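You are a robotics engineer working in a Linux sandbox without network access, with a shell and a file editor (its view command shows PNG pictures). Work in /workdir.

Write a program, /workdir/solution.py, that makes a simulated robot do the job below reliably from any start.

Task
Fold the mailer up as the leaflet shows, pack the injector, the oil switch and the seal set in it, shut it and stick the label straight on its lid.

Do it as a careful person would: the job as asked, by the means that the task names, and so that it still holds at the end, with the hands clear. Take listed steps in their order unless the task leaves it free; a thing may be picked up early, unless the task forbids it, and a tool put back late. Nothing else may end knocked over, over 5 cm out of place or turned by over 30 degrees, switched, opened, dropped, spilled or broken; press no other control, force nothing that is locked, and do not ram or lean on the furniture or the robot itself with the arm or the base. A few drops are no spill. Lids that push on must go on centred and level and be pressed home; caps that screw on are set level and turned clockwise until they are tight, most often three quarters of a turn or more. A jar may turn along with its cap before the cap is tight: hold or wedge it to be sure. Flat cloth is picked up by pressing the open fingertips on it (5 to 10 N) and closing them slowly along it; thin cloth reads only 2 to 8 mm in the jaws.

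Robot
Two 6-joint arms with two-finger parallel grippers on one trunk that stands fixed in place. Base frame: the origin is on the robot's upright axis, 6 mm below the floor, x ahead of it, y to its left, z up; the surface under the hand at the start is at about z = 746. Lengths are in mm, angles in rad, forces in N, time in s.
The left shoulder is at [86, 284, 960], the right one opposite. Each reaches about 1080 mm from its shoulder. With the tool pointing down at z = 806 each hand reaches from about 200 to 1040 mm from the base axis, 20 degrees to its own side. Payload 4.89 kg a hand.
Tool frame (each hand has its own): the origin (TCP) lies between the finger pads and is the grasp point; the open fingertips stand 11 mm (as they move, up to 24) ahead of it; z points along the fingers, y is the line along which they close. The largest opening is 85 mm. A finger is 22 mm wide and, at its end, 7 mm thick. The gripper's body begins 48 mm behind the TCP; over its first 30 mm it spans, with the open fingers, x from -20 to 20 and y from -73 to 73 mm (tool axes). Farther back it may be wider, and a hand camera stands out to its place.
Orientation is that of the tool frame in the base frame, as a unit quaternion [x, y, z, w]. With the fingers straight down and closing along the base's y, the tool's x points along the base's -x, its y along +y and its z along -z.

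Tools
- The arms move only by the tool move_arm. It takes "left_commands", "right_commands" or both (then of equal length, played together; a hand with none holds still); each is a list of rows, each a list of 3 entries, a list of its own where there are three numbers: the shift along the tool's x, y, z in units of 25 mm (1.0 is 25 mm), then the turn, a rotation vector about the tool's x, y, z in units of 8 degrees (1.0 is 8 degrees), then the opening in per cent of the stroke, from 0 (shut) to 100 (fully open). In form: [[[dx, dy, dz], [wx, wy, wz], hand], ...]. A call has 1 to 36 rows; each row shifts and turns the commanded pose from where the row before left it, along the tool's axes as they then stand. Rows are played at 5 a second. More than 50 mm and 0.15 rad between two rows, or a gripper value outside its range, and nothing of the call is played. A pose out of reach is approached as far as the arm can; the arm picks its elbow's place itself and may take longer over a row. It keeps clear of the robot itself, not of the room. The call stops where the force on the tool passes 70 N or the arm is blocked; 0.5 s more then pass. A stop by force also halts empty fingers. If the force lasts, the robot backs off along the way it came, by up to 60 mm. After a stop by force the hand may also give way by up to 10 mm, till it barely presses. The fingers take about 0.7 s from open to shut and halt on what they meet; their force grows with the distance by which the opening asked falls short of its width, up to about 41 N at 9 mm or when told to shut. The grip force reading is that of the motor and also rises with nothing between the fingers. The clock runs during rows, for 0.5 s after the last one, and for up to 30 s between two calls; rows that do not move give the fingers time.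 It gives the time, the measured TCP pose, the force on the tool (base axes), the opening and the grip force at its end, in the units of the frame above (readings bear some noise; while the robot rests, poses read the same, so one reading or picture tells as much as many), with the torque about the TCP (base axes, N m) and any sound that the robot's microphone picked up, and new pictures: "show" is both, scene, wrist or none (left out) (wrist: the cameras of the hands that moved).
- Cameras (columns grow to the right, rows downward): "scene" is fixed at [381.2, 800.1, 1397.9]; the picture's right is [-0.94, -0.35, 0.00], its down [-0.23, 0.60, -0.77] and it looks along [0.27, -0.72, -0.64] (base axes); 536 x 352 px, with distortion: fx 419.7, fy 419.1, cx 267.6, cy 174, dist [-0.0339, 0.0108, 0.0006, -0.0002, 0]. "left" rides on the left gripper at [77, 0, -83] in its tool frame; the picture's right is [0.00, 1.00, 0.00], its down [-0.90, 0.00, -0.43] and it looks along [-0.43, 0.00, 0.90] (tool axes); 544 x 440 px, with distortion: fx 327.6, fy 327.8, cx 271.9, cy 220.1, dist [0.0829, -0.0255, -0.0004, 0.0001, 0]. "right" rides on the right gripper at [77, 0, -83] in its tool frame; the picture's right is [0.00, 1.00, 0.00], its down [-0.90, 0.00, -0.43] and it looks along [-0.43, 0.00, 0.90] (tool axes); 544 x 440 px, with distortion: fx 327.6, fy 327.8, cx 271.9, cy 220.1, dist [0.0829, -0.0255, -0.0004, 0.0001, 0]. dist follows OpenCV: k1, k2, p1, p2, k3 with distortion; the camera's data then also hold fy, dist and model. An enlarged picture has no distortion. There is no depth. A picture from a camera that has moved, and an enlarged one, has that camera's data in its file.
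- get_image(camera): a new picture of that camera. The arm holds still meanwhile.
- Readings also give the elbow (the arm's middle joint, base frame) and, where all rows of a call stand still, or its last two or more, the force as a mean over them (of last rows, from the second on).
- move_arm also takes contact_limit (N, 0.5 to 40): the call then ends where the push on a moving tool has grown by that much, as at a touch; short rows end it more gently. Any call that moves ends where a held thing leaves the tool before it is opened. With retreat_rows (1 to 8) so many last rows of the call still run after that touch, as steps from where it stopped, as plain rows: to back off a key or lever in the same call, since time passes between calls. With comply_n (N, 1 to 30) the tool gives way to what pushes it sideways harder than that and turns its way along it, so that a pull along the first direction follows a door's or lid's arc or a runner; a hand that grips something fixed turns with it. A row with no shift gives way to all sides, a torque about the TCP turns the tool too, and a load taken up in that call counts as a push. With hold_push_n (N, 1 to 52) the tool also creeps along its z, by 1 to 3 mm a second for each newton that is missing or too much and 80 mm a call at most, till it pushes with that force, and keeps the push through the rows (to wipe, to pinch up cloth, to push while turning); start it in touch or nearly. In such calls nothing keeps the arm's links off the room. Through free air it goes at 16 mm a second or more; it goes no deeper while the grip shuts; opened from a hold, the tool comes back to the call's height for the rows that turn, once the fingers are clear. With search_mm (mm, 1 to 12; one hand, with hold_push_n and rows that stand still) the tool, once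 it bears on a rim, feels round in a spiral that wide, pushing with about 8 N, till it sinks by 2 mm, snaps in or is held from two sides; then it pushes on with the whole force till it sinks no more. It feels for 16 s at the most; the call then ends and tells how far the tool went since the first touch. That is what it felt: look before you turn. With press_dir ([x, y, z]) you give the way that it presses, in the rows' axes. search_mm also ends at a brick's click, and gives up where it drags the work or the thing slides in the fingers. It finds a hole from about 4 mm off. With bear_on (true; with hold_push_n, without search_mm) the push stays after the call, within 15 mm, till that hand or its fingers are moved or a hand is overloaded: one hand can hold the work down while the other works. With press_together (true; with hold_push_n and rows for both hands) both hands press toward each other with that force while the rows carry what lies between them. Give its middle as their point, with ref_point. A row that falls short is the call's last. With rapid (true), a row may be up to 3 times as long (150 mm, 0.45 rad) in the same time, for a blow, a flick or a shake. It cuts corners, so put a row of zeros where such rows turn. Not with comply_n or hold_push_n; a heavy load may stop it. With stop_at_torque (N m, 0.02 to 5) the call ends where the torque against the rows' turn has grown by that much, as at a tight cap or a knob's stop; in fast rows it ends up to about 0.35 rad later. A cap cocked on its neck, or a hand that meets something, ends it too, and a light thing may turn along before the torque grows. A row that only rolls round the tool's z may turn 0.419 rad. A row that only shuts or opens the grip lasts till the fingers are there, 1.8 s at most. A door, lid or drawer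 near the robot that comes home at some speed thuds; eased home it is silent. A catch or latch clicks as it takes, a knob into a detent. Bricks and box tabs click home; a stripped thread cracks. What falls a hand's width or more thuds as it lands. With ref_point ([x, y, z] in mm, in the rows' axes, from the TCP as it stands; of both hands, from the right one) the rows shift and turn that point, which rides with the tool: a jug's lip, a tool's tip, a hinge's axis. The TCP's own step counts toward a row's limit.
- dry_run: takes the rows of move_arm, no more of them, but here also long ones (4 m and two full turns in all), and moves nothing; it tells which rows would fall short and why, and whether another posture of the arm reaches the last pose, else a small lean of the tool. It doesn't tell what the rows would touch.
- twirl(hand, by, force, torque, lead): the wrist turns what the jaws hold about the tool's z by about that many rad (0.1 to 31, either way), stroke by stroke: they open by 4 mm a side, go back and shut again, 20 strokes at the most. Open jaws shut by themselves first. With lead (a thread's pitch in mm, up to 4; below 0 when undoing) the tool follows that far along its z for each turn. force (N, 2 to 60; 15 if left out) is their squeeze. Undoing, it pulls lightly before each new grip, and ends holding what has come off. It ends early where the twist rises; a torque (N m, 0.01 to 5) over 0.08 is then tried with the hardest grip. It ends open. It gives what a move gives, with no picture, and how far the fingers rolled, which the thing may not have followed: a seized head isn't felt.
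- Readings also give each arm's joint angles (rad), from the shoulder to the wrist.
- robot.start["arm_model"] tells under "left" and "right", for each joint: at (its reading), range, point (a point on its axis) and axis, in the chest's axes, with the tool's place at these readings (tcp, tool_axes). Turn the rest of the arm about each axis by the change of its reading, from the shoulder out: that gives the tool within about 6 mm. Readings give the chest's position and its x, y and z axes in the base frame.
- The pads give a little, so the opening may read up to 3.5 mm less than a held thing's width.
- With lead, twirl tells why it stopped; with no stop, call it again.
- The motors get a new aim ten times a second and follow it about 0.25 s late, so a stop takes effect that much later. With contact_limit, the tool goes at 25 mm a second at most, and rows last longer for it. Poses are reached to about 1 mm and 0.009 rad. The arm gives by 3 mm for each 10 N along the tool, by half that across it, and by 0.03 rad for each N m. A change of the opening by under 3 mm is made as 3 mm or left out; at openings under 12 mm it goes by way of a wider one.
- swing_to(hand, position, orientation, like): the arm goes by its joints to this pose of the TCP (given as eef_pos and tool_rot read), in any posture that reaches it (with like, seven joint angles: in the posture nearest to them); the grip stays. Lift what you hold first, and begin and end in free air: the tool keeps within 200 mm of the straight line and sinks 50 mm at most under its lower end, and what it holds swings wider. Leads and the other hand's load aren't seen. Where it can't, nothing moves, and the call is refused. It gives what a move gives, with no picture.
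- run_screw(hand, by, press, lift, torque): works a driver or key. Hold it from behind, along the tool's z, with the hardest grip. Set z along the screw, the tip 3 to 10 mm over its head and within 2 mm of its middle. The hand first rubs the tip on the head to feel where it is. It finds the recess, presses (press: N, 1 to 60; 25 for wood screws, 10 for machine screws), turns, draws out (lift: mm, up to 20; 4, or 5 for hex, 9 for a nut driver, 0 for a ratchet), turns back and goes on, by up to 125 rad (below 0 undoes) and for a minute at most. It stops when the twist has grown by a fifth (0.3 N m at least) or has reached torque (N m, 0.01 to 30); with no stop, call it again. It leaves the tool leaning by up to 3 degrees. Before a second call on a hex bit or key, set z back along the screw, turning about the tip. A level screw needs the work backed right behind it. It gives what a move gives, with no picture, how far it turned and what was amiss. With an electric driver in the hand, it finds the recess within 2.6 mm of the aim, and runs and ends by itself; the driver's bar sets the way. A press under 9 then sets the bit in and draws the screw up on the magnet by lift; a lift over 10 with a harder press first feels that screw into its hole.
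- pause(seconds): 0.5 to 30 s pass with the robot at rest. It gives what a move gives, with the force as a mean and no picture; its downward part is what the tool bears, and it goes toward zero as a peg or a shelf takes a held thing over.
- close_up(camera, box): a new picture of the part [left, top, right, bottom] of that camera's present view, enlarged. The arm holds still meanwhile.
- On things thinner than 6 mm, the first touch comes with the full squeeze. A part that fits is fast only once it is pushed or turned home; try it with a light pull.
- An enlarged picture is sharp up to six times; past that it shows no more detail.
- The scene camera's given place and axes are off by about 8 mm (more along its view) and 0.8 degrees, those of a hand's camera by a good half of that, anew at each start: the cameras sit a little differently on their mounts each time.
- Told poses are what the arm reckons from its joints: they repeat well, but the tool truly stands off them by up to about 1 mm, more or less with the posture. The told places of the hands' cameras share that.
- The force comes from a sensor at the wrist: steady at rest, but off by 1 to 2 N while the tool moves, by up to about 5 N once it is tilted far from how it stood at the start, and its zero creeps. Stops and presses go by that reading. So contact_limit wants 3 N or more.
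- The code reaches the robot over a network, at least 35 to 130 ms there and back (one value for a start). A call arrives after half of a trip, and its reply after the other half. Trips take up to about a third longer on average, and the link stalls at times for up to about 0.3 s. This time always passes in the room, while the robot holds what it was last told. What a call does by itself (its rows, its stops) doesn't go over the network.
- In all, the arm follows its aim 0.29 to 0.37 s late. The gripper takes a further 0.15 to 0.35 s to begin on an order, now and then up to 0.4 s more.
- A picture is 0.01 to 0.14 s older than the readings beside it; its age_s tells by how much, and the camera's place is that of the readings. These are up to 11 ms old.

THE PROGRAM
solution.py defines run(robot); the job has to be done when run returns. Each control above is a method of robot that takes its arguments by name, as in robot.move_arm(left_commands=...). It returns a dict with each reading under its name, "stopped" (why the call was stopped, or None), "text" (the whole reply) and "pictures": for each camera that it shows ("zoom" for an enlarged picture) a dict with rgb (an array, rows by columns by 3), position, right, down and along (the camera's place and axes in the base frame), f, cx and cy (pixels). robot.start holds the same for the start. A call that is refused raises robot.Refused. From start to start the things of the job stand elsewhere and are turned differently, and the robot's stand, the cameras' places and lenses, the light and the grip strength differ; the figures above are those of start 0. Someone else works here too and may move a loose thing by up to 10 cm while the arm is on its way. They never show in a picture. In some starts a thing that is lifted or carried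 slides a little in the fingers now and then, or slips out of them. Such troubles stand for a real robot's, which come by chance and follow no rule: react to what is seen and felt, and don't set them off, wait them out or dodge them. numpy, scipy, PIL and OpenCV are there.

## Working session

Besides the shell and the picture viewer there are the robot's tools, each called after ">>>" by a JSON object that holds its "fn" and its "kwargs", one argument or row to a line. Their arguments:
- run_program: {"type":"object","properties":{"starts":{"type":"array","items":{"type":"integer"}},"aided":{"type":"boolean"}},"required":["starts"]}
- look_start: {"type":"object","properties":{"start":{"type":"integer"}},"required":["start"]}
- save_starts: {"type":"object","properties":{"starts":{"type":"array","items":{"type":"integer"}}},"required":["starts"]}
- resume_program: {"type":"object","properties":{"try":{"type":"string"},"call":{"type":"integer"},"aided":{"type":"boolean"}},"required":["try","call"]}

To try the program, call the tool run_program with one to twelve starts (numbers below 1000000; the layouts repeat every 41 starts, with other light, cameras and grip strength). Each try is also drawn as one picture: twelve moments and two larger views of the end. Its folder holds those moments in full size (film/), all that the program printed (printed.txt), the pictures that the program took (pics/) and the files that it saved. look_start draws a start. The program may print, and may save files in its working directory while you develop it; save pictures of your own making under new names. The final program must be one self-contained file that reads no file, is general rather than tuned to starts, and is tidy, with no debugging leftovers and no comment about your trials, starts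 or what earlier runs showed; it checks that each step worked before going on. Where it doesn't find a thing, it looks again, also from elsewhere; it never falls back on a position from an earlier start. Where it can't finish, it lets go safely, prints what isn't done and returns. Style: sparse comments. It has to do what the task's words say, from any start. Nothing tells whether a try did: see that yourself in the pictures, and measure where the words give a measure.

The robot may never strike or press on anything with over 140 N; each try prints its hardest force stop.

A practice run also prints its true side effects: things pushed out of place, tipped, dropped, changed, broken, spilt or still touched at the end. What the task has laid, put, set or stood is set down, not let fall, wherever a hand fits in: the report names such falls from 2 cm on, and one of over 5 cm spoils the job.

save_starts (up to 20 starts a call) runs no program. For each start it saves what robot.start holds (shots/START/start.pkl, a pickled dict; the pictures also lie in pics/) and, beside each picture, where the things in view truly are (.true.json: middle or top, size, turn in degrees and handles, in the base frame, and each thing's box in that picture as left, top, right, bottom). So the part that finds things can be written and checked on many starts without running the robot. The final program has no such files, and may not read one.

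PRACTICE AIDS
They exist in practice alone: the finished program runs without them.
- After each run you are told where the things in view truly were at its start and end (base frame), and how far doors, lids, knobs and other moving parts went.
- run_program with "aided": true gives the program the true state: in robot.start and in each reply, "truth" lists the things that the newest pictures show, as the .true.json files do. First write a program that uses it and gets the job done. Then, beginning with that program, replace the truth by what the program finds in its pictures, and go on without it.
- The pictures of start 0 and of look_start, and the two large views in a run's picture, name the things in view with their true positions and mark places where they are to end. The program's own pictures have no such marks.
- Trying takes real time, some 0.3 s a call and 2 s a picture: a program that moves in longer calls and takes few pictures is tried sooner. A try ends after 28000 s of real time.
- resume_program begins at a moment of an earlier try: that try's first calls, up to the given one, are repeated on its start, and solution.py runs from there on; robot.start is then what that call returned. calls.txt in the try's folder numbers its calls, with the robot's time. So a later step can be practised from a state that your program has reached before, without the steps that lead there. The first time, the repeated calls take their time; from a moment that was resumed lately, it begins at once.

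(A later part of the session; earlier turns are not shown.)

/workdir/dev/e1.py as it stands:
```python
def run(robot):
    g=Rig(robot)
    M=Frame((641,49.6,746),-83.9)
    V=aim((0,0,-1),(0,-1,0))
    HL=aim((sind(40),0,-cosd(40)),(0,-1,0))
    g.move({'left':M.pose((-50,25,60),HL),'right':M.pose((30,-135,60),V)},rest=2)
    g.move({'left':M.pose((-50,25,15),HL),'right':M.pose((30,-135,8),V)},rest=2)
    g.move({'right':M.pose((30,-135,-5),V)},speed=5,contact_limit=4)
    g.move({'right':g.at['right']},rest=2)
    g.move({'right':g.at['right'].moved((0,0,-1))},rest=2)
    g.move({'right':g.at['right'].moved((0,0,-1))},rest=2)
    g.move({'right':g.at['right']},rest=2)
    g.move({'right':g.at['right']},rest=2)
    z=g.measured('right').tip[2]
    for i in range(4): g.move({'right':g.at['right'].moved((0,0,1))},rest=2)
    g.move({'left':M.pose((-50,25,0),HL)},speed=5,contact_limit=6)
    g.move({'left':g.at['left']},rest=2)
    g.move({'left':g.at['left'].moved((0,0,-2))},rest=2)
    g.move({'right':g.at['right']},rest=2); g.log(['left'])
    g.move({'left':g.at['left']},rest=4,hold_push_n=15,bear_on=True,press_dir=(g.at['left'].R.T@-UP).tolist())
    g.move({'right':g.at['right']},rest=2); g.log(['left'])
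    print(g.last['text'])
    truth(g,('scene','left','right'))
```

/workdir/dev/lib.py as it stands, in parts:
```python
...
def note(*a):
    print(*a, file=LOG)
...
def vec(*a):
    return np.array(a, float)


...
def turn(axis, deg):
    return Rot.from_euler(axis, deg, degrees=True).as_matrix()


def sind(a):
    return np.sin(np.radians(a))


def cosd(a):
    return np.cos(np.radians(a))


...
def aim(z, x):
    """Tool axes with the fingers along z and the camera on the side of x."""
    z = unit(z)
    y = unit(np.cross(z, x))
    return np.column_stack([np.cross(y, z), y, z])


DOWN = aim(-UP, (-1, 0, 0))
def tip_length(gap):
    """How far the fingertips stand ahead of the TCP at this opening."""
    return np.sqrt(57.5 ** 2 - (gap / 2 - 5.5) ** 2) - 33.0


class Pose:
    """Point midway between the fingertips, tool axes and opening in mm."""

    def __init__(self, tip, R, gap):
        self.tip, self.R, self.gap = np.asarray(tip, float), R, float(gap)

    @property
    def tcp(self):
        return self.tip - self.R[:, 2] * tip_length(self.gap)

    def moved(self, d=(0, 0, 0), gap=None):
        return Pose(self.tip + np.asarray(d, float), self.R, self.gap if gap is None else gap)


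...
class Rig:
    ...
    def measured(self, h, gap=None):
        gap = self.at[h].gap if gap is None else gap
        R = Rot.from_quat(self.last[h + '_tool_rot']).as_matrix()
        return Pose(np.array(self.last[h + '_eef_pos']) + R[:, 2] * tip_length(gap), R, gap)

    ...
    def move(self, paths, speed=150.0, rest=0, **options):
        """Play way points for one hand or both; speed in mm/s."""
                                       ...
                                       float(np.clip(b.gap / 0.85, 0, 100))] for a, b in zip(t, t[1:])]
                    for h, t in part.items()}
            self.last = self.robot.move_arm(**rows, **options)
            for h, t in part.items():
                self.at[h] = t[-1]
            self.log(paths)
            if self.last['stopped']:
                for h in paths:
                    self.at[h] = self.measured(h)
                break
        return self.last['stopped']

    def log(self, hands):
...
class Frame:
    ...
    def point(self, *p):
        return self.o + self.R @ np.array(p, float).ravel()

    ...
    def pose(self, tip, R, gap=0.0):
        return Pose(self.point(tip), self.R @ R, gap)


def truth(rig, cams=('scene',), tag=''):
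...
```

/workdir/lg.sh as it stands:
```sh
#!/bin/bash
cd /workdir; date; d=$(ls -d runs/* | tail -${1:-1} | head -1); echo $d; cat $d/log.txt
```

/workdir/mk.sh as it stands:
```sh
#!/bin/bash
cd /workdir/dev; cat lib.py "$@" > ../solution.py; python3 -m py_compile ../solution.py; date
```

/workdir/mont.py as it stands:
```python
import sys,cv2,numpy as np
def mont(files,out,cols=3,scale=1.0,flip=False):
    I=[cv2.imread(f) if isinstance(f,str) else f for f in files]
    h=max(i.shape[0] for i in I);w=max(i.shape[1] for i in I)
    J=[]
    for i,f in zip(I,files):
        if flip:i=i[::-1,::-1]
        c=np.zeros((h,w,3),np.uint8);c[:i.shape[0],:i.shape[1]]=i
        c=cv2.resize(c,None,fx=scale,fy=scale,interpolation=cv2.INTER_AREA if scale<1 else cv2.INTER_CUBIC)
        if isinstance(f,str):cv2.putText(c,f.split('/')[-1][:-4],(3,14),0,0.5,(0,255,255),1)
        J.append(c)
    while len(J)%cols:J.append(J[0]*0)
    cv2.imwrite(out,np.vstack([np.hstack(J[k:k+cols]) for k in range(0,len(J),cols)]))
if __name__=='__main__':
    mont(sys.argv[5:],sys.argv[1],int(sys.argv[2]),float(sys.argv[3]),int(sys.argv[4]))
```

>>> {"fn": "run_program", "kwargs": {
  "starts": [0],
  "aided": true
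}}

```text
start 0: the program ran to its end; ended at 55 s after 36 calls; force stops 6, the hardest at 138 N; side effects: sk mailer is still touched; sk label feed is still touched; picture: runs/007_start0/film.png
truly, at the start (base frame, mm): mailer middle [641.0, 50.0, 747.0], turned -84.0 degrees; injector middle [866.0, 302.0, 757.0], turned -101.0 degrees; mailer inside top [645.0, 50.0, 749.0], turned -84.0 degrees; oil switch middle [706.0, 466.0, 762.0], turned 77.0 degrees; seal set middle [565.0, 402.0, 757.0], turned -169.0 degrees; label middle [681.0, -267.0, 821.0], turned -83.0 degrees; mailer right inner wall middle [662.0, -151.0, 747.0], turned to 0.0 degrees (shut 90.0, open 0.0); mailer right wall top middle [659.0, -117.0, 747.0], turned to 0.0 degrees (shut 90.0, open 0.0); label feeder middle [717.0, -262.0, 783.0], turned -83.0 degrees; mailer right outer wall middle [655.0, -84.0, 747.0], turned to 0.0 degrees (shut 90.0, open 0.0); mailer right front ear middle [564.0, -87.0, 747.0], turned to -0.0 degrees (shut 90.0, open 0.0); mailer right back ear middle [745.0, -68.0, 747.0], turned to 0.0 degrees (shut 90.0, open 0.0); mailer front wall middle [550.0, 40.0, 747.0], turned to 0.0 degrees (shut 90.0, open 0.0); mailer right lid wing middle [836.0, -45.0, 747.0], turned to 0.0 degrees (shut 90.0, open 0.0); mailer back wall middle [733.0, 59.0, 747.0], turned to -0.0 degrees (shut 90.0, open 0.0); mailer left inner wall middle [620.0, 250.0, 747.0], turned to 0.0 degrees (shut 90.0, open 0.0)
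truly, at the end (base frame, mm): mailer middle [645.0, 48.0, 747.0], turned -84.0 degrees; injector middle [866.0, 302.0, 757.0], turned -101.0 degrees; mailer inside top [649.0, 49.0, 749.0], turned -84.0 degrees; oil switch middle [706.0, 466.0, 762.0], turned 77.0 degrees; seal set middle [565.0, 402.0, 757.0], turned -169.0 degrees; label middle [681.0, -267.0, 821.0], turned -83.0 degrees; mailer right inner wall middle [668.0, -151.0, 748.0], turned to -0.0 degrees (shut 90.0, open 0.0); mailer left outer wall middle [630.0, 182.0, 748.0], turned to 0.0 degrees (shut 90.0, open 0.0); mailer right wall top middle [664.0, -118.0, 748.0], turned to -0.0 degrees (shut 90.0, open 0.0); mailer left back ear middle [721.0, 185.0, 748.0], turned to 0.0 degrees (shut 90.0, open 0.0); mailer right outer wall middle [660.0, -85.0, 748.0], turned to 0.0 degrees (shut 90.0, open 0.0); mailer back wall middle [737.0, 59.0, 747.0], turned to -0.0 degrees (shut 90.0, open 0.0); label feeder middle [717.0, -262.0, 783.0], turned -83.0 degrees; mailer left inner wall middle [623.0, 248.0, 748.0], turned to -0.0 degrees (shut 90.0, open 0.0); mailer left front ear middle [541.0, 165.0, 748.0], turned to -0.0 degrees (shut 90.0, open 0.0); mailer right front ear middle [570.0, -88.0, 748.0], turned to -0.0 degrees (shut 90.0, open 0.0)
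truly, parts that move: mailer right inner wall turns from 90 (shut) to 0 (open) degrees: 0 at the start, 0 to 0 on the way, -0 at the end; mailer right wall top turns from 90 (shut) to 0 (open) degrees: 0 at the start, 0 to 0 on the way, -0 at the end; mailer right outer wall turns from 90 (shut) to 0 (open) degrees: 0 at the start, 0 to 0 on the way, 0 at the end; mailer right front ear turns from 90 (shut) to 0 (open) degrees: -0 at the start, -0 to -0 on the way, -0 at the end; mailer right back ear turns from 90 (shut) to 0 (open) degrees: 0 at the start, 0 to 0 on the way, 0 at the end; mailer front wall turns from 90 (shut) to 0 (open) degrees: 0 at the start, 0 to 2.6 on the way, 1.2 at the end; mailer right lid wing turns from 90 (shut) to 0 (open) degrees: 0 at the start, 0 to 0 on the way, 0 at the end; mailer back wall turns from 90 (shut) to 0 (open) degrees: -0 at the start, -0 to -0 on the way, -0 at the end
```

```bash
cd /workdir; ./lg.sh
```

```text
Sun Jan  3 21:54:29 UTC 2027
runs/007_start0
t=3.5 | l -70.6,30.3,59.9 e -0.6,0.3,-0.1 0.3d F 0.6,2.8,-0.6 g 0.0 | r 40.2,-138.0,60.1 e 0.2,-0.0,0.1 0.4d F 0.1,0.3,0.1 g 0.0
t=4.9 | l -70.4,30.5,10.3 e -0.4,0.5,0.3 0.1d F 0.8,2.6,-0.9 g 0.0 | r 40.2,-138.8,5.1 e 0.2,-0.8,0.1 0.4d F 0.1,0.6,-0.1 g 0.0
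t=7.0 | l -70.4,30.3,4.8 e -0.4,0.3,11.8 0.5d F 0.9,-4.9,29.6 g 0.0 | r 40.0,-138.4,0.7 e 0.0,-0.4,0.7 0.4d F -0.3,0.3,0.0 g 0.0
t=8.4 | r 40.0,-134.1,0.6 e -0.0,-1.1,0.6 0.4d F -0.1,0.1,0.0 g 0.0
t=9.5 | r 40.5,-132.9,0.3 e 0.5,-1.9,0.3 0.5d F 1.1,-3.2,-0.3 g 0.0
t=10.7 | r 40.5,-132.8,0.3 e 0.5,-2.8,0.3 0.5d F 1.6,-3.9,-0.1 g 0.0
t=11.8 | r 40.4,-132.3,0.2 e 0.4,-3.3,0.2 0.5d F 2.6,-6.6,0.4 g 0.0
t=12.9 | r 40.6,-131.9,0.7 e 0.6,-2.9,-0.4 0.7d F 2.6,-6.1,-0.6 g 0.0
t=14.0 | r 40.6,-131.7,1.7 e 0.6,-2.7,-0.4 0.6d F 1.4,-4.0,-1.2 g 0.0
t=15.1 | r 40.2,-131.6,2.6 e 0.2,-2.6,-0.6 0.5d F 0.7,-4.0,-1.0 g 0.0
t=16.2 | r 40.1,-131.4,3.6 e 0.1,-2.5,-0.7 0.6d F 1.6,-4.2,-1.3 g 0.0
t=17.4 | r 40.3,-129.2,6.9 e 0.3,-0.3,0.5 0.4d F 0.1,0.1,-0.1 g 0.0
t=18.5 | r 40.4,-129.9,9.2 e 0.4,-1.2,0.7 0.4d F 0.2,0.4,-0.6 g 0.0
t=20.0 | r 39.9,-128.8,13.1 e -0.1,-0.7,0.5 0.4d F 0.3,-0.2,-0.5 g 0.0
t=21.5 | r 40.3,-126.8,21.6 e 0.3,-0.7,0.9 0.4d F -0.4,0.2,-0.5 g 0.0
t=23.1 | r 40.6,-122.9,28.5 e 0.6,-0.8,0.7 0.4d F 0.2,-0.1,-0.2 g 0.0
t=24.9 | r 40.2,-114.2,37.5 e 0.2,-0.6,0.9 0.4d F -0.1,-0.3,-0.4 g 0.0
TRUTH held45 [642.0, 50.0, 747.0] -84.0 0 {'front wall': 1.2}
t=26.9 | r 40.2,-144.1,36.9 e 0.2,-0.6,0.3 0.4d F -0.0,0.7,-0.1 g 0.0
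TRUTH free [642.0, 50.0, 747.0] -84.0 0 {'front wall': 1.2}
t=30.8 | r 216.8,0.2,39.2 e -0.4,0.2,26.3 0.6d F -0.3,-0.4,4.4 g 40.0 stops so far: 1, the hardest at 138 N stopped in row 16 (right hand): the force on the tool passed its limit at 138 N (the readings are from after the stop); the commanded pose is now the 
t=33.5 | r 218.6,2.7,34.5 e 1.5,2.7,31.6 5.7d F -3.5,-1.5,6.0 g 39.6 stops so far: 2, the hardest at 138 N stopped in row 11 (right hand): the force on the tool passed its limit at 76 N (the readings are from after the stop); the commanded pose is now the m
t=36.1 | r 216.2,3.9,33.9 e 3.0,3.9,31.0 5.3d F -4.0,-1.6,7.0 g 39.6 stops so far: 3, the hardest at 138 N stopped in row 10 (right hand): the force on the tool passed its limit at 74 N (the readings are from after the stop); the commanded pose is now the m
t=38.5 | r 214.2,4.5,33.2 e 3.0,4.5,30.3 5.3d F -5.0,-3.2,8.1 g 39.6 stops so far: 4, the hardest at 138 N stopped in row 9 (right hand): the force on the tool passed its limit at 72 N (the readings are from after the stop); the commanded pose is now the me
t=41.0 | r 212.3,5.0,32.4 e 2.2,5.0,29.5 5.1d F -5.5,-2.4,7.6 g 39.6 stops so far: 5, the hardest at 138 N stopped in row 9 (right hand): the force on the tool passed its limit at 72 N (the readings are from after the stop); the commanded pose is now the me
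t=43.5 | r 210.9,5.3,30.5 e 1.8,5.3,27.6 5.8d F -4.4,-2.6,7.9 g 39.6 stops so far: 6, the hardest at 138 N stopped in row 9 (right hand): the force on the tool passed its limit at 71 N (the readings are from after the stop); the commanded pose is now the me
t=46.0 | r 208.9,5.2,32.4 e 0.8,5.2,29.5 4.0d F -5.5,-5.0,64.7 g 40.5 stops so far: 6, the hardest at 138 N
t=47.2 | r 208.8,5.1,32.3 e 0.7,5.1,28.4 4.0d F -5.3,-5.3,64.5 g 40.5 stops so far: 6, the hardest at 138 N
t=48.3 | r 209.0,5.1,32.4 e 0.9,5.1,27.5 3.9d F -7.5,-5.2,63.3 g 40.0 stops so far: 6, the hardest at 138 N
t=49.4 | r 209.0,5.1,32.6 e 0.9,5.1,26.7 3.8d F -7.9,-4.4,61.2 g 40.0 stops so far: 6, the hardest at 138 N
t=50.6 | r 208.9,5.1,32.8 e 0.9,5.1,24.9 3.5d F -8.3,-3.5,57.4 g 40.0 stops so far: 6, the hardest at 138 N
t=51.7 | r 208.6,5.0,33.3 e 0.7,5.0,22.4 3.0d F -8.0,-1.8,51.6 g 39.6 stops so far: 6, the hardest at 138 N
t=53.0 | r 208.1,4.7,34.0 e 0.6,4.7,19.1 2.3d F -7.0,1.3,44.0 g 39.6 stops so far: 6, the hardest at 138 N
t=54.5 | r 207.3,4.0,34.8 e 0.8,4.0,11.9 1.2d F -3.7,3.0,30.8 g 39.6 stops so far: 6, the hardest at 138 N
TRUTH side [645.0, 48.0, 747.0] -84.0 0 {}
```

```bash
cd /workdir; python3 - <<'EOF'
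s=open('dev/lib.py').read()
s=s.replace("""                    self.at[h] = self.measured(h)
                break""","""                    self.at[h] = self.measured(h)
                if 'as much as was asked' not in self.last['text']:
                    raise Halt(self.last['stopped'])
                break""")
s=s.replace("class Pose:","class Halt(Exception):\n    pass\n\n\nclass Pose:")
s+='''

def run(robot):
    g = Rig(robot)
    try:
        main(g)
    except Halt as e:
        note('HALT', e)
        truth(g, ('scene', 'left', 'right'))

'''
open('dev/lib.py','w').write(s)
EOF
cat > dev/e2.py <<'EOF'
def main(g):
    M=g.M=Frame((641,49.6,746),-83.9)
    V=aim((0,0,-1),(0,-1,0))
    HL=aim((sind(40),0,-cosd(40)),(0,-1,0))
    g.move({'left':M.pose((0,10,60),HL),'right':M.pose((22,-138,60),V)},rest=1)
    g.move({'left':M.pose((22,10,10),HL),'right':M.pose((22,-138,5),V)},rest=1)
    g.move({'left':M.pose((22,10,-7),HL),'right':M.pose((22,-138,-0.3),V)},speed=20,rest=2)
    for v in (-133,-131,-129,-127):
        g.move({'right':M.pose((22,v,-0.3),V)},speed=20,rest=1)
    def edge(t,i=6): return M.pose((22,-61.5-(60.5-i)*cosd(t)-1.5*sind(t)-11,60.5*sind(t)-max(0,t-20)*0.25),V)
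    for t in (1,2,3,4,6,8,12,20,30,45):
        g.move({'right':edge(t)},speed=20,rest=1)
    truth(g,('right',),'held45')
    g.move({'right':g.at['right'].moved(M.R@vec(0,-30,0))},speed=30,rest=1)
    truth(g,('right',),'free')
EOF
./mk.sh e2.py
```

```text
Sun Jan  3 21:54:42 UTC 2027
```

>>> {"fn": "run_program", "kwargs": {
  "starts": [0],
  "aided": true
}}

```text
start 0: the program ran to its end; ended at 27 s after 20 calls; force stops 0; side effects: sk mailer is still touched; picture: runs/008_start0/film.png
truly, at the start (base frame, mm): mailer middle [641.0, 50.0, 747.0], turned -84.0 degrees; injector middle [866.0, 302.0, 757.0], turned -101.0 degrees; mailer inside top [645.0, 50.0, 749.0], turned -84.0 degrees; oil switch middle [706.0, 466.0, 762.0], turned 77.0 degrees; seal set middle [565.0, 402.0, 757.0], turned -169.0 degrees; label middle [681.0, -267.0, 821.0], turned -83.0 degrees; mailer right inner wall middle [662.0, -151.0, 747.0], turned to 0.0 degrees (shut 90.0, open 0.0); mailer right wall top middle [659.0, -117.0, 747.0], turned to 0.0 degrees (shut 90.0, open 0.0); label feeder middle [717.0, -262.0, 783.0], turned -83.0 degrees; mailer right outer wall middle [655.0, -84.0, 747.0], turned to 0.0 degrees (shut 90.0, open 0.0); mailer right front ear middle [564.0, -87.0, 747.0], turned to -0.0 degrees (shut 90.0, open 0.0); mailer right back ear middle [745.0, -68.0, 747.0], turned to 0.0 degrees (shut 90.0, open 0.0); mailer front wall middle [550.0, 40.0, 747.0], turned to 0.0 degrees (shut 90.0, open 0.0); mailer right lid wing middle [836.0, -45.0, 747.0], turned to 0.0 degrees (shut 90.0, open 0.0); mailer back wall middle [733.0, 59.0, 747.0], turned to -0.0 degrees (shut 90.0, open 0.0); mailer left inner wall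 middle [620.0, 250.0, 747.0], turned to 0.0 degrees (shut 90.0, open 0.0)
truly, at the end (base frame, mm): mailer middle [643.0, 50.0, 747.0], turned -84.0 degrees; injector middle [866.0, 302.0, 757.0], turned -101.0 degrees; mailer inside top [647.0, 50.0, 749.0], turned -84.0 degrees; oil switch middle [706.0, 466.0, 762.0], turned 77.0 degrees; seal set middle [565.0, 402.0, 757.0], turned -169.0 degrees; label middle [681.0, -267.0, 821.0], turned -83.0 degrees; mailer front wall middle [552.0, 40.0, 748.0], turned to 0.7 degrees (shut 90.0, open 0.0); mailer back wall middle [735.0, 60.0, 748.0], turned to 0.0 degrees (shut 90.0, open 0.0); mailer right outer wall middle [658.0, -83.0, 748.0], turned to 0.0 degrees (shut 90.0, open 0.0); mailer right front ear middle [567.0, -86.0, 748.0], turned to 0.0 degrees (shut 90.0, open 0.0); mailer left outer wall middle [629.0, 183.0, 748.0], turned to 0.0 degrees (shut 90.0, open 0.0); mailer right back ear middle [747.0, -67.0, 748.0], turned to 0.0 degrees (shut 90.0, open 0.0); mailer left back ear middle [720.0, 186.0, 748.0], turned to 0.0 degrees (shut 90.0, open 0.0); mailer right wall top middle [661.0, -117.0, 748.0], turned to -0.0 degrees (shut 90.0, open 0.0); mailer left front ear middle [539.0, 167.0, 748.0], turned to 0.0 degrees (shut 90.0, open 0.0); mailer left wall top middle [625.0, 217.0, 748.0], turned to -0.0 degrees (shut 90.0, open 0.0)
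truly, parts that move: mailer right inner wall turns from 90 (shut) to 0 (open) degrees: 0 at the start, 0 to 0 on the way, 0 at the end; mailer right wall top turns from 90 (shut) to 0 (open) degrees: 0 at the start, 0 to 0 on the way, -0 at the end; mailer right outer wall turns from 90 (shut) to 0 (open) degrees: 0 at the start, 0 to 0 on the way, 0 at the end; mailer right front ear turns from 90 (shut) to 0 (open) degrees: -0 at the start, -0 to -0 on the way, 0 at the end; mailer right back ear turns from 90 (shut) to 0 (open) degrees: 0 at the start, 0 to 0 on the way, 0 at the end; mailer front wall turns from 90 (shut) to 0 (open) degrees: 0 at the start, 0 to 5.8 on the way, 0.7 at the end; mailer right lid wing turns from 90 (shut) to 0 (open) degrees: 0 at the start, 0 to 0 on the way, 0 at the end; mailer back wall turns from 90 (shut) to 0 (open) degrees: -0 at the start, -0 to -0 on the way, 0 at the end
```

```bash
cd /workdir; ./lg.sh
```

```text
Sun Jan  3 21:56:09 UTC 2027
runs/008_start0
t=3.9 | l -0.5,9.8,59.8 e -0.5,-0.2,-0.2 0.2d F 1.0,2.3,-0.7 g 0.0 | r 22.3,-138.1,60.2 e 0.3,-0.1,0.2 0.3d F -0.3,0.7,0.1 g 0.0
t=5.2 | l 21.3,10.3,10.1 e -0.7,0.3,0.1 0.2d F 0.6,1.9,-0.6 g 0.0 | r 22.1,-138.1,4.9 e 0.1,-0.1,-0.1 0.3d F 0.2,0.2,0.5 g 0.0
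t=7.3 | l 21.1,10.3,4.7 e -0.9,0.3,11.7 0.6d F -0.3,-3.0,26.7 g 0.0 | r 22.3,-138.9,0.1 e 0.3,-0.9,0.4 0.3d F 0.2,0.2,0.2 g 0.0
t=8.7 | r 21.6,-134.1,-0.1 e -0.4,-1.1,0.2 0.3d F 0.2,-0.6,1.6 g 0.0
t=9.8 | r 21.9,-133.1,-0.1 e -0.1,-2.1,0.2 0.3d F -0.3,-2.6,1.9 g 0.0
t=11.1 | r 21.9,-133.0,-0.0 e -0.1,-4.0,0.3 0.6d F 0.2,-7.6,3.5 g 0.0
t=12.2 | r 21.5,-131.0,0.4 e -0.5,-4.0,0.7 0.6d F 1.3,-8.7,3.5 g 0.0
t=13.4 | r 21.5,-131.0,0.8 e -0.5,-4.0,-0.3 0.7d F 0.1,-7.3,-0.5 g 0.0
t=14.5 | r 21.6,-131.0,1.2 e -0.4,-4.0,-0.9 0.7d F -0.2,-7.3,-0.5 g 0.0
t=15.6 | r 21.6,-130.9,2.3 e -0.4,-3.9,-0.9 0.7d F -0.3,-7.6,-1.3 g 0.0
t=16.7 | r 21.5,-131.0,3.4 e -0.5,-4.0,-0.9 0.7d F -0.1,-7.6,-0.9 g 0.0
t=17.9 | r 21.6,-130.8,5.3 e -0.4,-4.0,-1.1 0.7d F 0.4,-7.5,-1.5 g 0.0
t=19.0 | r 21.7,-130.5,7.4 e -0.3,-3.9,-1.1 0.7d F -0.3,-7.3,-1.6 g 0.0
t=20.3 | r 21.8,-126.8,13.3 e -0.2,-0.7,0.7 0.4d F 0.1,0.5,-0.4 g 0.0
t=21.8 | r 22.1,-125.0,21.3 e 0.1,-0.8,0.6 0.4d F 0.1,0.1,-0.6 g 0.0
t=23.3 | r 21.4,-121.5,28.6 e -0.6,-1.0,0.8 0.3d F 0.2,-0.1,-0.1 g 0.0
t=25.0 | r 22.0,-113.1,36.7 e -0.0,-1.0,0.1 0.3d F 0.1,-0.0,-0.2 g 0.0
TRUTH held45 [643.0, 50.0, 747.0] -84.0 0 {'front wall': 0.7}
t=27.1 | r 21.7,-142.7,37.2 e -0.3,-0.6,0.6 0.2d F 0.2,0.5,0.0 g 0.0
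TRUTH free [643.0, 50.0, 747.0] -84.0 0 {'front wall': 0.7}
```

```bash
cd /workdir; cat > dev/e2.py <<'EOF'
def main(g):
    M=g.M=Frame((641,49.6,746),-83.9)
    V=aim((0,0,-1),(0,-1,0))
    HL=aim((sind(40),0,-cosd(40)),(0,-1,0))
    g.move({'left':M.pose((0,30,60),HL),'right':M.pose((25,-138,60),V)},rest=1)
    g.move({'left':M.pose((20,30,10),HL),'right':M.pose((25,-138,5),V)},rest=1)
    g.move({'left':M.pose((20,30,-9),HL),'right':M.pose((25,-138,-0.3),V)},speed=20,rest=2)
    def edge(t,i=8): return M.pose((25,-61.5-(60.5-i)*cosd(t)-1.5*sind(t)-11,60.5*sind(t)-max(0,t-20)*0.25-.3),V)
    g.move({'right':edge(0)},speed=20,rest=1); g.log(['left'])
    g.move({'right':[edge(t) for t in (10,20,30,45)]},speed=70,rest=1)
    T=truth(g,('right',),'held45')
    if T['mailer front wall']['now']<20: return
    for v in (-100,-85,-74,-55,-35,-20):
        w=25 if v<-60 else 35 if v<-40 else 25
        g.move({'right':M.pose((25,v,w),V)},speed=40,rest=2)
        truth(g,('left',),'held')
        g.move({'right':M.pose((25,-135,25),V)},speed=60,rest=2)
        truth(g,('left',),'free')
    g.robot.pause(seconds=15)
    truth(g,('left',),'free15')
EOF
./mk.sh e2.py
```

```text
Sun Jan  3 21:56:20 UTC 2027
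```

>>> {"fn": "run_program", "kwargs": {
  "starts": [0],
  "aided": true
}}

```text
start 0: the program ran to its end; ended at 11 s after 6 calls; force stops 0; side effects: sk mailer is still touched; picture: runs/009_start0/film.png
truly, at the start (base frame, mm): mailer middle [641.0, 50.0, 747.0], turned -84.0 degrees; injector middle [866.0, 302.0, 757.0], turned -101.0 degrees; mailer inside top [645.0, 50.0, 749.0], turned -84.0 degrees; oil switch middle [706.0, 466.0, 762.0], turned 77.0 degrees; seal set middle [565.0, 402.0, 757.0], turned -169.0 degrees; label middle [681.0, -267.0, 821.0], turned -83.0 degrees; mailer right inner wall middle [662.0, -151.0, 747.0], turned to 0.0 degrees (shut 90.0, open 0.0); mailer right wall top middle [659.0, -117.0, 747.0], turned to 0.0 degrees (shut 90.0, open 0.0); label feeder middle [717.0, -262.0, 783.0], turned -83.0 degrees; mailer right outer wall middle [655.0, -84.0, 747.0], turned to 0.0 degrees (shut 90.0, open 0.0); mailer right front ear middle [564.0, -87.0, 747.0], turned to -0.0 degrees (shut 90.0, open 0.0); mailer right back ear middle [745.0, -68.0, 747.0], turned to 0.0 degrees (shut 90.0, open 0.0); mailer front wall middle [550.0, 40.0, 747.0], turned to 0.0 degrees (shut 90.0, open 0.0); mailer right lid wing middle [836.0, -45.0, 747.0], turned to 0.0 degrees (shut 90.0, open 0.0); mailer back wall middle [733.0, 59.0, 747.0], turned to -0.0 degrees (shut 90.0, open 0.0); mailer left inner wall middle [620.0, 250.0, 747.0], turned to 0.0 degrees (shut 90.0, open 0.0)
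truly, at the end (base frame, mm): mailer middle [644.0, 50.0, 747.0], turned -84.0 degrees; injector middle [866.0, 302.0, 757.0], turned -101.0 degrees; mailer inside top [648.0, 50.0, 749.0], turned -84.0 degrees; oil switch middle [706.0, 466.0, 762.0], turned 77.0 degrees; seal set middle [565.0, 402.0, 757.0], turned -169.0 degrees; label middle [681.0, -267.0, 821.0], turned -83.0 degrees; mailer back wall middle [736.0, 60.0, 748.0], turned to 0.0 degrees (shut 90.0, open 0.0); mailer front wall middle [553.0, 40.0, 748.0], turned to 0.0 degrees (shut 90.0, open 0.0); mailer right front ear middle [568.0, -87.0, 748.0], turned to 0.0 degrees (shut 90.0, open 0.0); mailer right outer wall middle [659.0, -83.0, 748.0], turned to 0.0 degrees (shut 90.0, open 0.0); mailer right back ear middle [748.0, -66.0, 748.0], turned to 0.0 degrees (shut 90.0, open 0.0); mailer left outer wall middle [629.0, 183.0, 748.0], turned to 0.1 degrees (shut 90.0, open 0.0); mailer left back ear middle [720.0, 187.0, 748.0], turned to 0.1 degrees (shut 90.0, open 0.0); mailer lid middle [825.0, 70.0, 748.0], turned to -0.0 degrees (shut 90.0, open 0.0); mailer left front ear middle [540.0, 166.0, 748.0], turned to 0.0 degrees (shut 90.0, open 0.0); mailer right wall top middle [663.0, -117.0, 748.0], turned to -0.0 degrees (shut 90.0, open 0.0)
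truly, parts that move: mailer right inner wall turns from 90 (shut) to 0 (open) degrees: 0 at the start, 0 to 0 on the way, 0 at the end; mailer right wall top turns from 90 (shut) to 0 (open) degrees: 0 at the start, 0 to 0 on the way, -0 at the end; mailer right outer wall turns from 90 (shut) to 0 (open) degrees: 0 at the start, 0 to 0 on the way, 0 at the end; mailer right front ear turns from 90 (shut) to 0 (open) degrees: -0 at the start, -0 to -0 on the way, 0 at the end; mailer right back ear turns from 90 (shut) to 0 (open) degrees: 0 at the start, 0 to 0 on the way, 0 at the end; mailer front wall turns from 90 (shut) to 0 (open) degrees: 0 at the start, 0 to 0 on the way, 0 at the end; mailer right lid wing turns from 90 (shut) to 0 (open) degrees: 0 at the start, 0 to 0 on the way, 0 at the end; mailer back wall turns from 90 (shut) to 0 (open) degrees: -0 at the start, -0 to -0 on the way, 0 at the end
```

```bash
cd /workdir; ./lg.sh
```

```text
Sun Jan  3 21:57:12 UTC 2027
runs/009_start0
t=3.9 | l -0.3,29.8,59.6 e -0.3,-0.2,-0.4 0.3d F 0.9,2.4,-1.1 g 0.0 | r 25.3,-138.5,60.2 e 0.3,-0.5,0.2 0.3d F -0.1,0.6,0.3 g 0.0
t=5.2 | l 19.8,29.7,9.6 e -0.2,-0.3,-0.4 0.3d F 0.3,2.0,-1.1 g 0.0 | r 25.1,-138.4,5.2 e 0.1,-0.4,0.2 0.3d F 0.2,0.2,0.4 g 0.0
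t=7.3 | l 19.8,29.8,5.0 e -0.2,-0.2,14.0 0.7d F -0.8,-5.0,31.0 g 0.0 | r 25.1,-139.3,0.3 e 0.1,-1.3,0.6 0.2d F 0.1,0.3,0.2 g 0.0
t=9.1 | r 24.6,-130.6,0.5 e -0.4,-5.6,0.8 0.7d F 1.6,-12.3,5.0 g 0.0
t=9.1 | l 19.1,31.5,4.7 e -0.9,1.5,13.7 0.7d F -1.2,0.0,29.9 g 0.0
t=10.8 | r 25.0,-111.5,36.2 e 0.0,-0.9,-0.1 0.2d F 0.3,-0.1,-0.4 g 0.0
TRUTH held45 [644.0, 50.0, 747.0] -84.0 0 {}
```

```bash
cd /workdir; cat >> dev/lib.py <<'EOF'

def project(c, P):
    d = np.asarray(P, float) - c['position']
    z = np.maximum(d @ c['along'], 1e-6)
    x, y = d @ c['right'] / z, d @ c['down'] / z
    k = c.get('dist', np.zeros(5))
    r2 = np.minimum(x * x + y * y, 1.6)
    s = 1 + k[0] * r2 + k[1] * r2 * r2
    u = x * s + 2 * k[2] * x * y + k[3] * (r2 + 2 * x * x)
    v = y * s + k[2] * (r2 + 2 * y * y) + 2 * k[3] * x * y
    return np.stack([u * c['f'] + c['cx'], v * c.get('fy', c['f']) + c['cy']], -1)


def zoom(g, cam, P, half):
    if cam == 'scene':
        c = g.robot.get_image(camera='scene')['pictures']['scene'] if not hasattr(g, 'scam') else g.scam
        g.scam = c
    else:
        m = g.measured(cam)
        c = dict(position=m.tcp + m.R @ vec(77, 0, -83), right=m.R[:, 1], down=m.R @ vec(-.903, 0, -.43), along=m.R @ vec(-.43, 0, .903), f=327.6, cx=272, cy=220)
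    u, v = project(c, P)
    W, H = (536, 352) if cam == 'scene' else (544, 440)
    r = min(half * c['f'] / ((P - c['position']) @ c['along']), W / 2)
    q = r * H / W
    u, v = np.clip(u, r, W - r), np.clip(v, q, H - q)
    return g.robot.close_up(camera=cam, box=[int(u - r), int(v - q), int(u + r), int(v + q)])

EOF
cat > dev/e2.py <<'EOF'
def main(g):
    M=g.M=Frame((641,49.6,746),-83.9)
    g.move({'left':Pose((600,150,890),turn('z',90)@DOWN,20),'right':Pose((600,-30,965),turn('x',64.5)@turn('z',90)@DOWN,85)},rest=3)
    zoom(g,'right',vec(600,150,910),50)
    zoom(g,'right',vec(600,150,970),130)
    g.move({'left':Pose((600,150,890),turn('z',90)@DOWN,0)},rest=5)
    zoom(g,'right',vec(600,150,970),130)
    g.move({'left':Pose((600,150,890),DOWN,0)},rest=3)
    zoom(g,'right',vec(600,150,910),50)
    zoom(g,'right',vec(600,150,970),130)
    g.move({'right':Pose((520,-30,965),DOWN,20)})
    HL=aim((sind(40),0,-cosd(40)),(0,-1,0))
    def pad(v,w,a):
        P=aim((0,sind(a),-cosd(a)),(1,0,0))
        y=vec(0,cosd(a),sind(a))
        return M.pose(vec(25,v,w+7*sind(a))+y*20,P,40)
    g.move({'left':M.pose((0,30,60),HL),'right':pad(-127,60,8)},rest=1)
    g.move({'left':M.pose((20,30,10),HL),'right':pad(-127,5,8)},rest=1)
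    g.move({'left':M.pose((20,30,-9),HL),'right':pad(-127,-0.5,8)},speed=20,rest=2)
    def edge(t,i=6): return pad(-61.5-(60.5-i)*cosd(t)-1.5*sind(t),60.5*sind(t)-.5,8+t/3)
    g.move({'right':edge(0,3)},speed=20,rest=1)
    g.move({'right':edge(0)},speed=20,rest=1); g.log(['left'])
    zoom(g,'left',M.point(25,-120,10),50)
    g.move({'right':[edge(t) for t in (10,20)]},speed=40,rest=1)
    T=truth(g,('right',),'held20')
    g.move({'right':[edge(t) for t in (30,45)]},speed=40,rest=1)
    T=truth(g,('right',),'held45')
EOF
./mk.sh e2.py
```

```text
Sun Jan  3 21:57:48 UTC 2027
```

>>> {"fn": "run_program", "kwargs": {
  "starts": [0],
  "aided": true
}}

```text
start 0: the program ran to its end; ended at 29 s after 19 calls; force stops 0; side effects: sk mailer is still touched; picture: runs/010_start0/film.png
truly, at the start (base frame, mm): mailer middle [641.0, 50.0, 747.0], turned -84.0 degrees; injector middle [866.0, 302.0, 757.0], turned -101.0 degrees; mailer inside top [645.0, 50.0, 749.0], turned -84.0 degrees; oil switch middle [706.0, 466.0, 762.0], turned 77.0 degrees; seal set middle [565.0, 402.0, 757.0], turned -169.0 degrees; label middle [681.0, -267.0, 821.0], turned -83.0 degrees; mailer right inner wall middle [662.0, -151.0, 747.0], turned to 0.0 degrees (shut 90.0, open 0.0); mailer right wall top middle [659.0, -117.0, 747.0], turned to 0.0 degrees (shut 90.0, open 0.0); label feeder middle [717.0, -262.0, 783.0], turned -83.0 degrees; mailer right outer wall middle [655.0, -84.0, 747.0], turned to 0.0 degrees (shut 90.0, open 0.0); mailer right front ear middle [564.0, -87.0, 747.0], turned to -0.0 degrees (shut 90.0, open 0.0); mailer right back ear middle [745.0, -68.0, 747.0], turned to 0.0 degrees (shut 90.0, open 0.0); mailer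 front wall middle [550.0, 40.0, 747.0], turned to 0.0 degrees (shut 90.0, open 0.0); mailer right lid wing middle [836.0, -45.0, 747.0], turned to 0.0 degrees (shut 90.0, open 0.0); mailer back wall middle [733.0, 59.0, 747.0], turned to -0.0 degrees (shut 90.0, open 0.0); mailer left inner wall middle [620.0, 250.0, 747.0], turned to 0.0 degrees (shut 90.0, open 0.0)
truly, at the end (base frame, mm): mailer middle [642.0, 50.0, 747.0], turned -84.0 degrees; injector middle [866.0, 302.0, 757.0], turned -101.0 degrees; mailer inside top [646.0, 50.0, 749.0], turned -84.0 degrees; oil switch middle [706.0, 466.0, 762.0], turned 77.0 degrees; seal set middle [565.0, 402.0, 757.0], turned -169.0 degrees; label middle [681.0, -267.0, 821.0], turned -83.0 degrees; mailer back wall middle [734.0, 60.0, 748.0], turned to 0.0 degrees (shut 90.0, open 0.0); mailer front wall middle [551.0, 40.0, 747.0], turned to -0.0 degrees (shut 90.0, open 0.0); mailer right front ear middle [566.0, -87.0, 747.0], turned to 0.0 degrees (shut 90.0, open 0.0); mailer right outer wall middle [657.0, -83.0, 748.0], turned to 0.0 degrees (shut 90.0, open 0.0); mailer right back ear middle [746.0, -67.0, 748.0], turned to 0.0 degrees (shut 90.0, open 0.0); mailer left outer wall middle [628.0, 183.0, 748.0], turned to 0.1 degrees (shut 90.0, open 0.0); mailer left back ear middle [719.0, 186.0, 748.0], turned to 0.0 degrees (shut 90.0, open 0.0); mailer lid middle [824.0, 69.0, 748.0], turned to -0.0 degrees (shut 90.0, open 0.0); mailer left front ear middle [539.0, 167.0, 748.0], turned to 0.0 degrees (shut 90.0, open 0.0); mailer right wall top middle [660.0, -117.0, 748.0], turned to -0.0 degrees (shut 90.0, open 0.0)
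truly, parts that move: mailer right inner wall turns from 90 (shut) to 0 (open) degrees: 0 at the start, 0 to 0 on the way, 0 at the end; mailer right wall top turns from 90 (shut) to 0 (open) degrees: 0 at the start, 0 to 0 on the way, -0 at the end; mailer right outer wall turns from 90 (shut) to 0 (open) degrees: 0 at the start, 0 to 0 on the way, 0 at the end; mailer right front ear turns from 90 (shut) to 0 (open) degrees: -0 at the start, -0 to -0 on the way, 0 at the end; mailer right back ear turns from 90 (shut) to 0 (open) degrees: 0 at the start, 0 to 0 on the way, 0 at the end; mailer front wall turns from 90 (shut) to 0 (open) degrees: 0 at the start, 0 to 0 on the way, -0 at the end; mailer right lid wing turns from 90 (shut) to 0 (open) degrees: 0 at the start, 0 to 0 on the way, 0 at the end; mailer back wall turns from 90 (shut) to 0 (open) degrees: -0 at the start, -0 to -0 on the way, 0 at the end
```

```bash
cd /workdir; ./lg.sh | tail -9; python3 mont.py /tmp/a.png 3 1 1 $(ls -d runs/* | tail -1)/pics/*zoom.png
```

```text
t=19.1 | l 19.7,29.8,9.6 e -0.3,-0.2,-0.4 0.3d F 0.9,2.7,-1.1 g 0.0 | r 25.2,-107.7,9.3 e 0.2,-0.5,0.5 0.2d F -0.3,0.1,0.1 g 38.4
t=21.2 | l 19.6,30.2,4.8 e -0.4,0.2,13.8 0.7d F 0.1,-5.1,30.7 g 0.0 | r 24.8,-108.4,4.0 e -0.2,-1.2,0.7 0.2d F 0.2,0.5,0.0 g 38.4
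t=22.5 | r 24.7,-102.0,3.9 e -0.3,-2.8,0.6 0.4d F -0.3,-5.0,0.9 g 39.1
t=23.6 | r 24.6,-100.5,3.7 e -0.4,-4.3,0.5 0.8d F 1.6,-9.0,1.4 g 39.6
t=23.6 | l 19.1,30.7,4.9 e -0.9,0.7,13.9 0.8d F -0.7,-2.4,30.1 g 0.0
t=25.5 | r 24.8,-95.6,27.6 e -0.2,-1.7,0.6 0.2d F 0.3,0.5,-0.9 g 38.4
TRUTH held20 [642.0, 50.0, 747.0] -84.0 0 {}
t=28.4 | r 24.5,-83.5,53.0 e -0.5,-0.9,0.1 0.3d F 0.3,0.5,-0.5 g 38.4
TRUTH held45 [642.0, 50.0, 747.0] -84.0 0 {}
```

View /tmp/a.png

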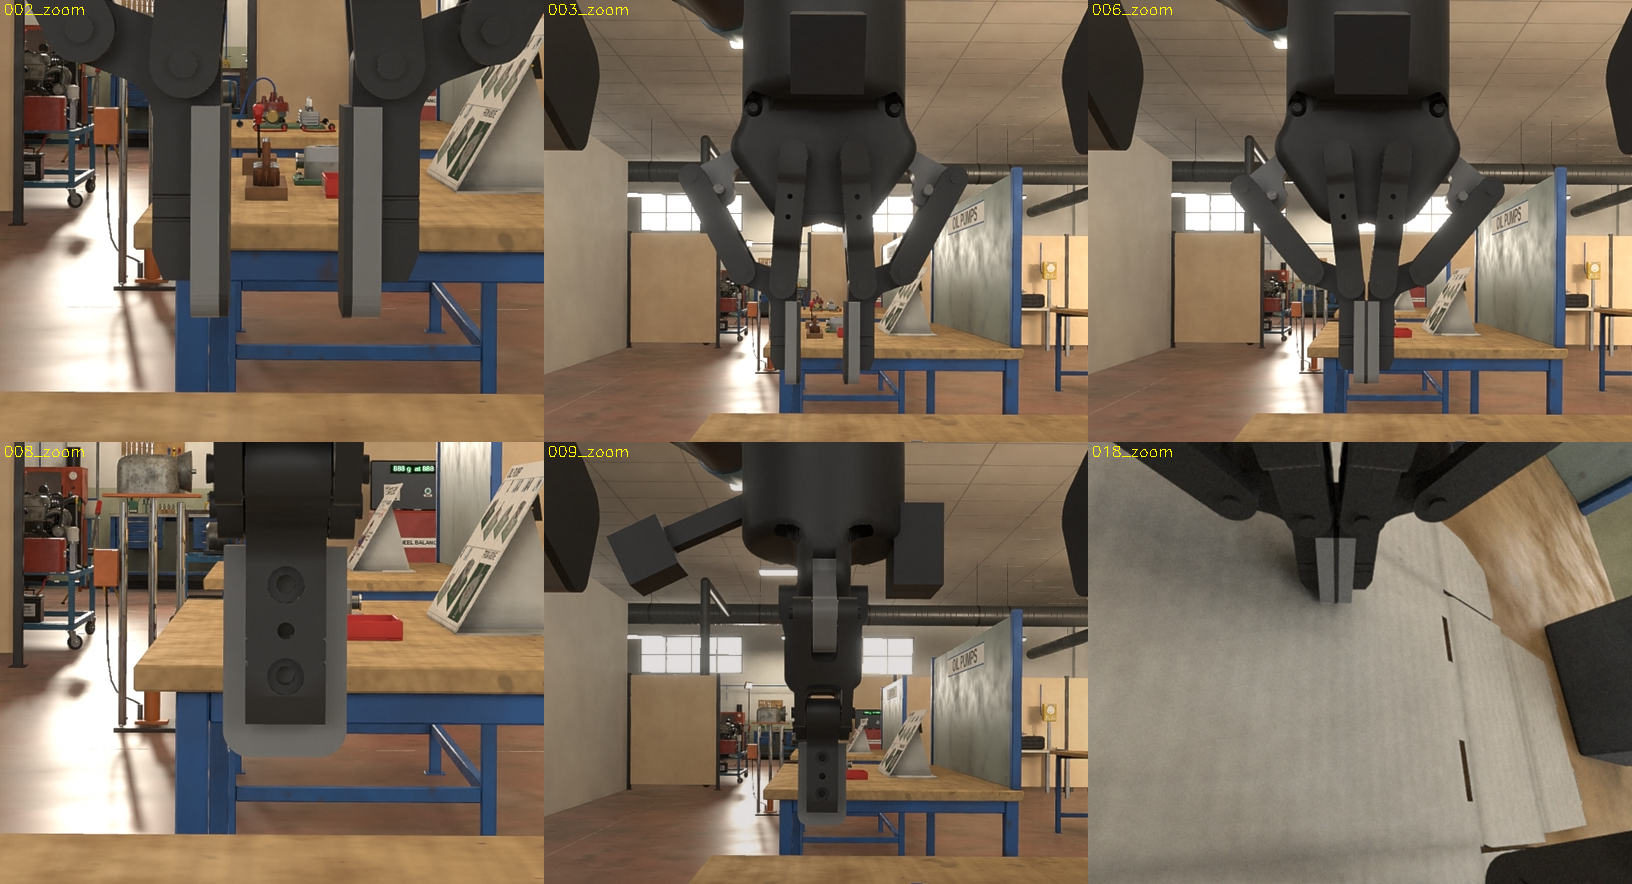

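```bash
cd /workdir
cat > ortho1.py <<'EOF'
import pickle,sys,os
os.chdir('/tmp'); exec(open('/workdir/dev/lib.py').read()); os.chdir('/workdir')
from mont import mont
out=[]
for s in range(24):
    d=pickle.load(open(f'shots/{s}/start.pkl','rb'))
    import json
    z=json.load(open(f'shots/{s}/pics/000_scene.true.json'))['things'][0]['foot_top_z'][0]
    Y,X=np.meshgrid(np.arange(650,-650,-3.3),np.arange(1200,350,-3.3))
    P=np.dstack([X,Y,X*0+z]);o=None
    for cam in ['scene']:
        c=d['pictures'][cam];uv=project(c,P).astype('f4')
        o=cv2.remap(c['rgb'],uv[...,0],uv[...,1],1)[...,::-1].copy()
    for x in range(400,1200,100):
        for y in range(-600,601,100): cv2.circle(o,(int((650-y)/3.3),int((1200-x)/3.3)),1,(0,255,255) if x%500==0 or y==0 else (255,255,0),-1)
    cv2.putText(o,str(s),(3,15),0,.5,(255,255,255))
    out.append(o)
mont(out,'/tmp/a.png',4)
EOF
python3 ortho1.py
```

```text
(no output)
```

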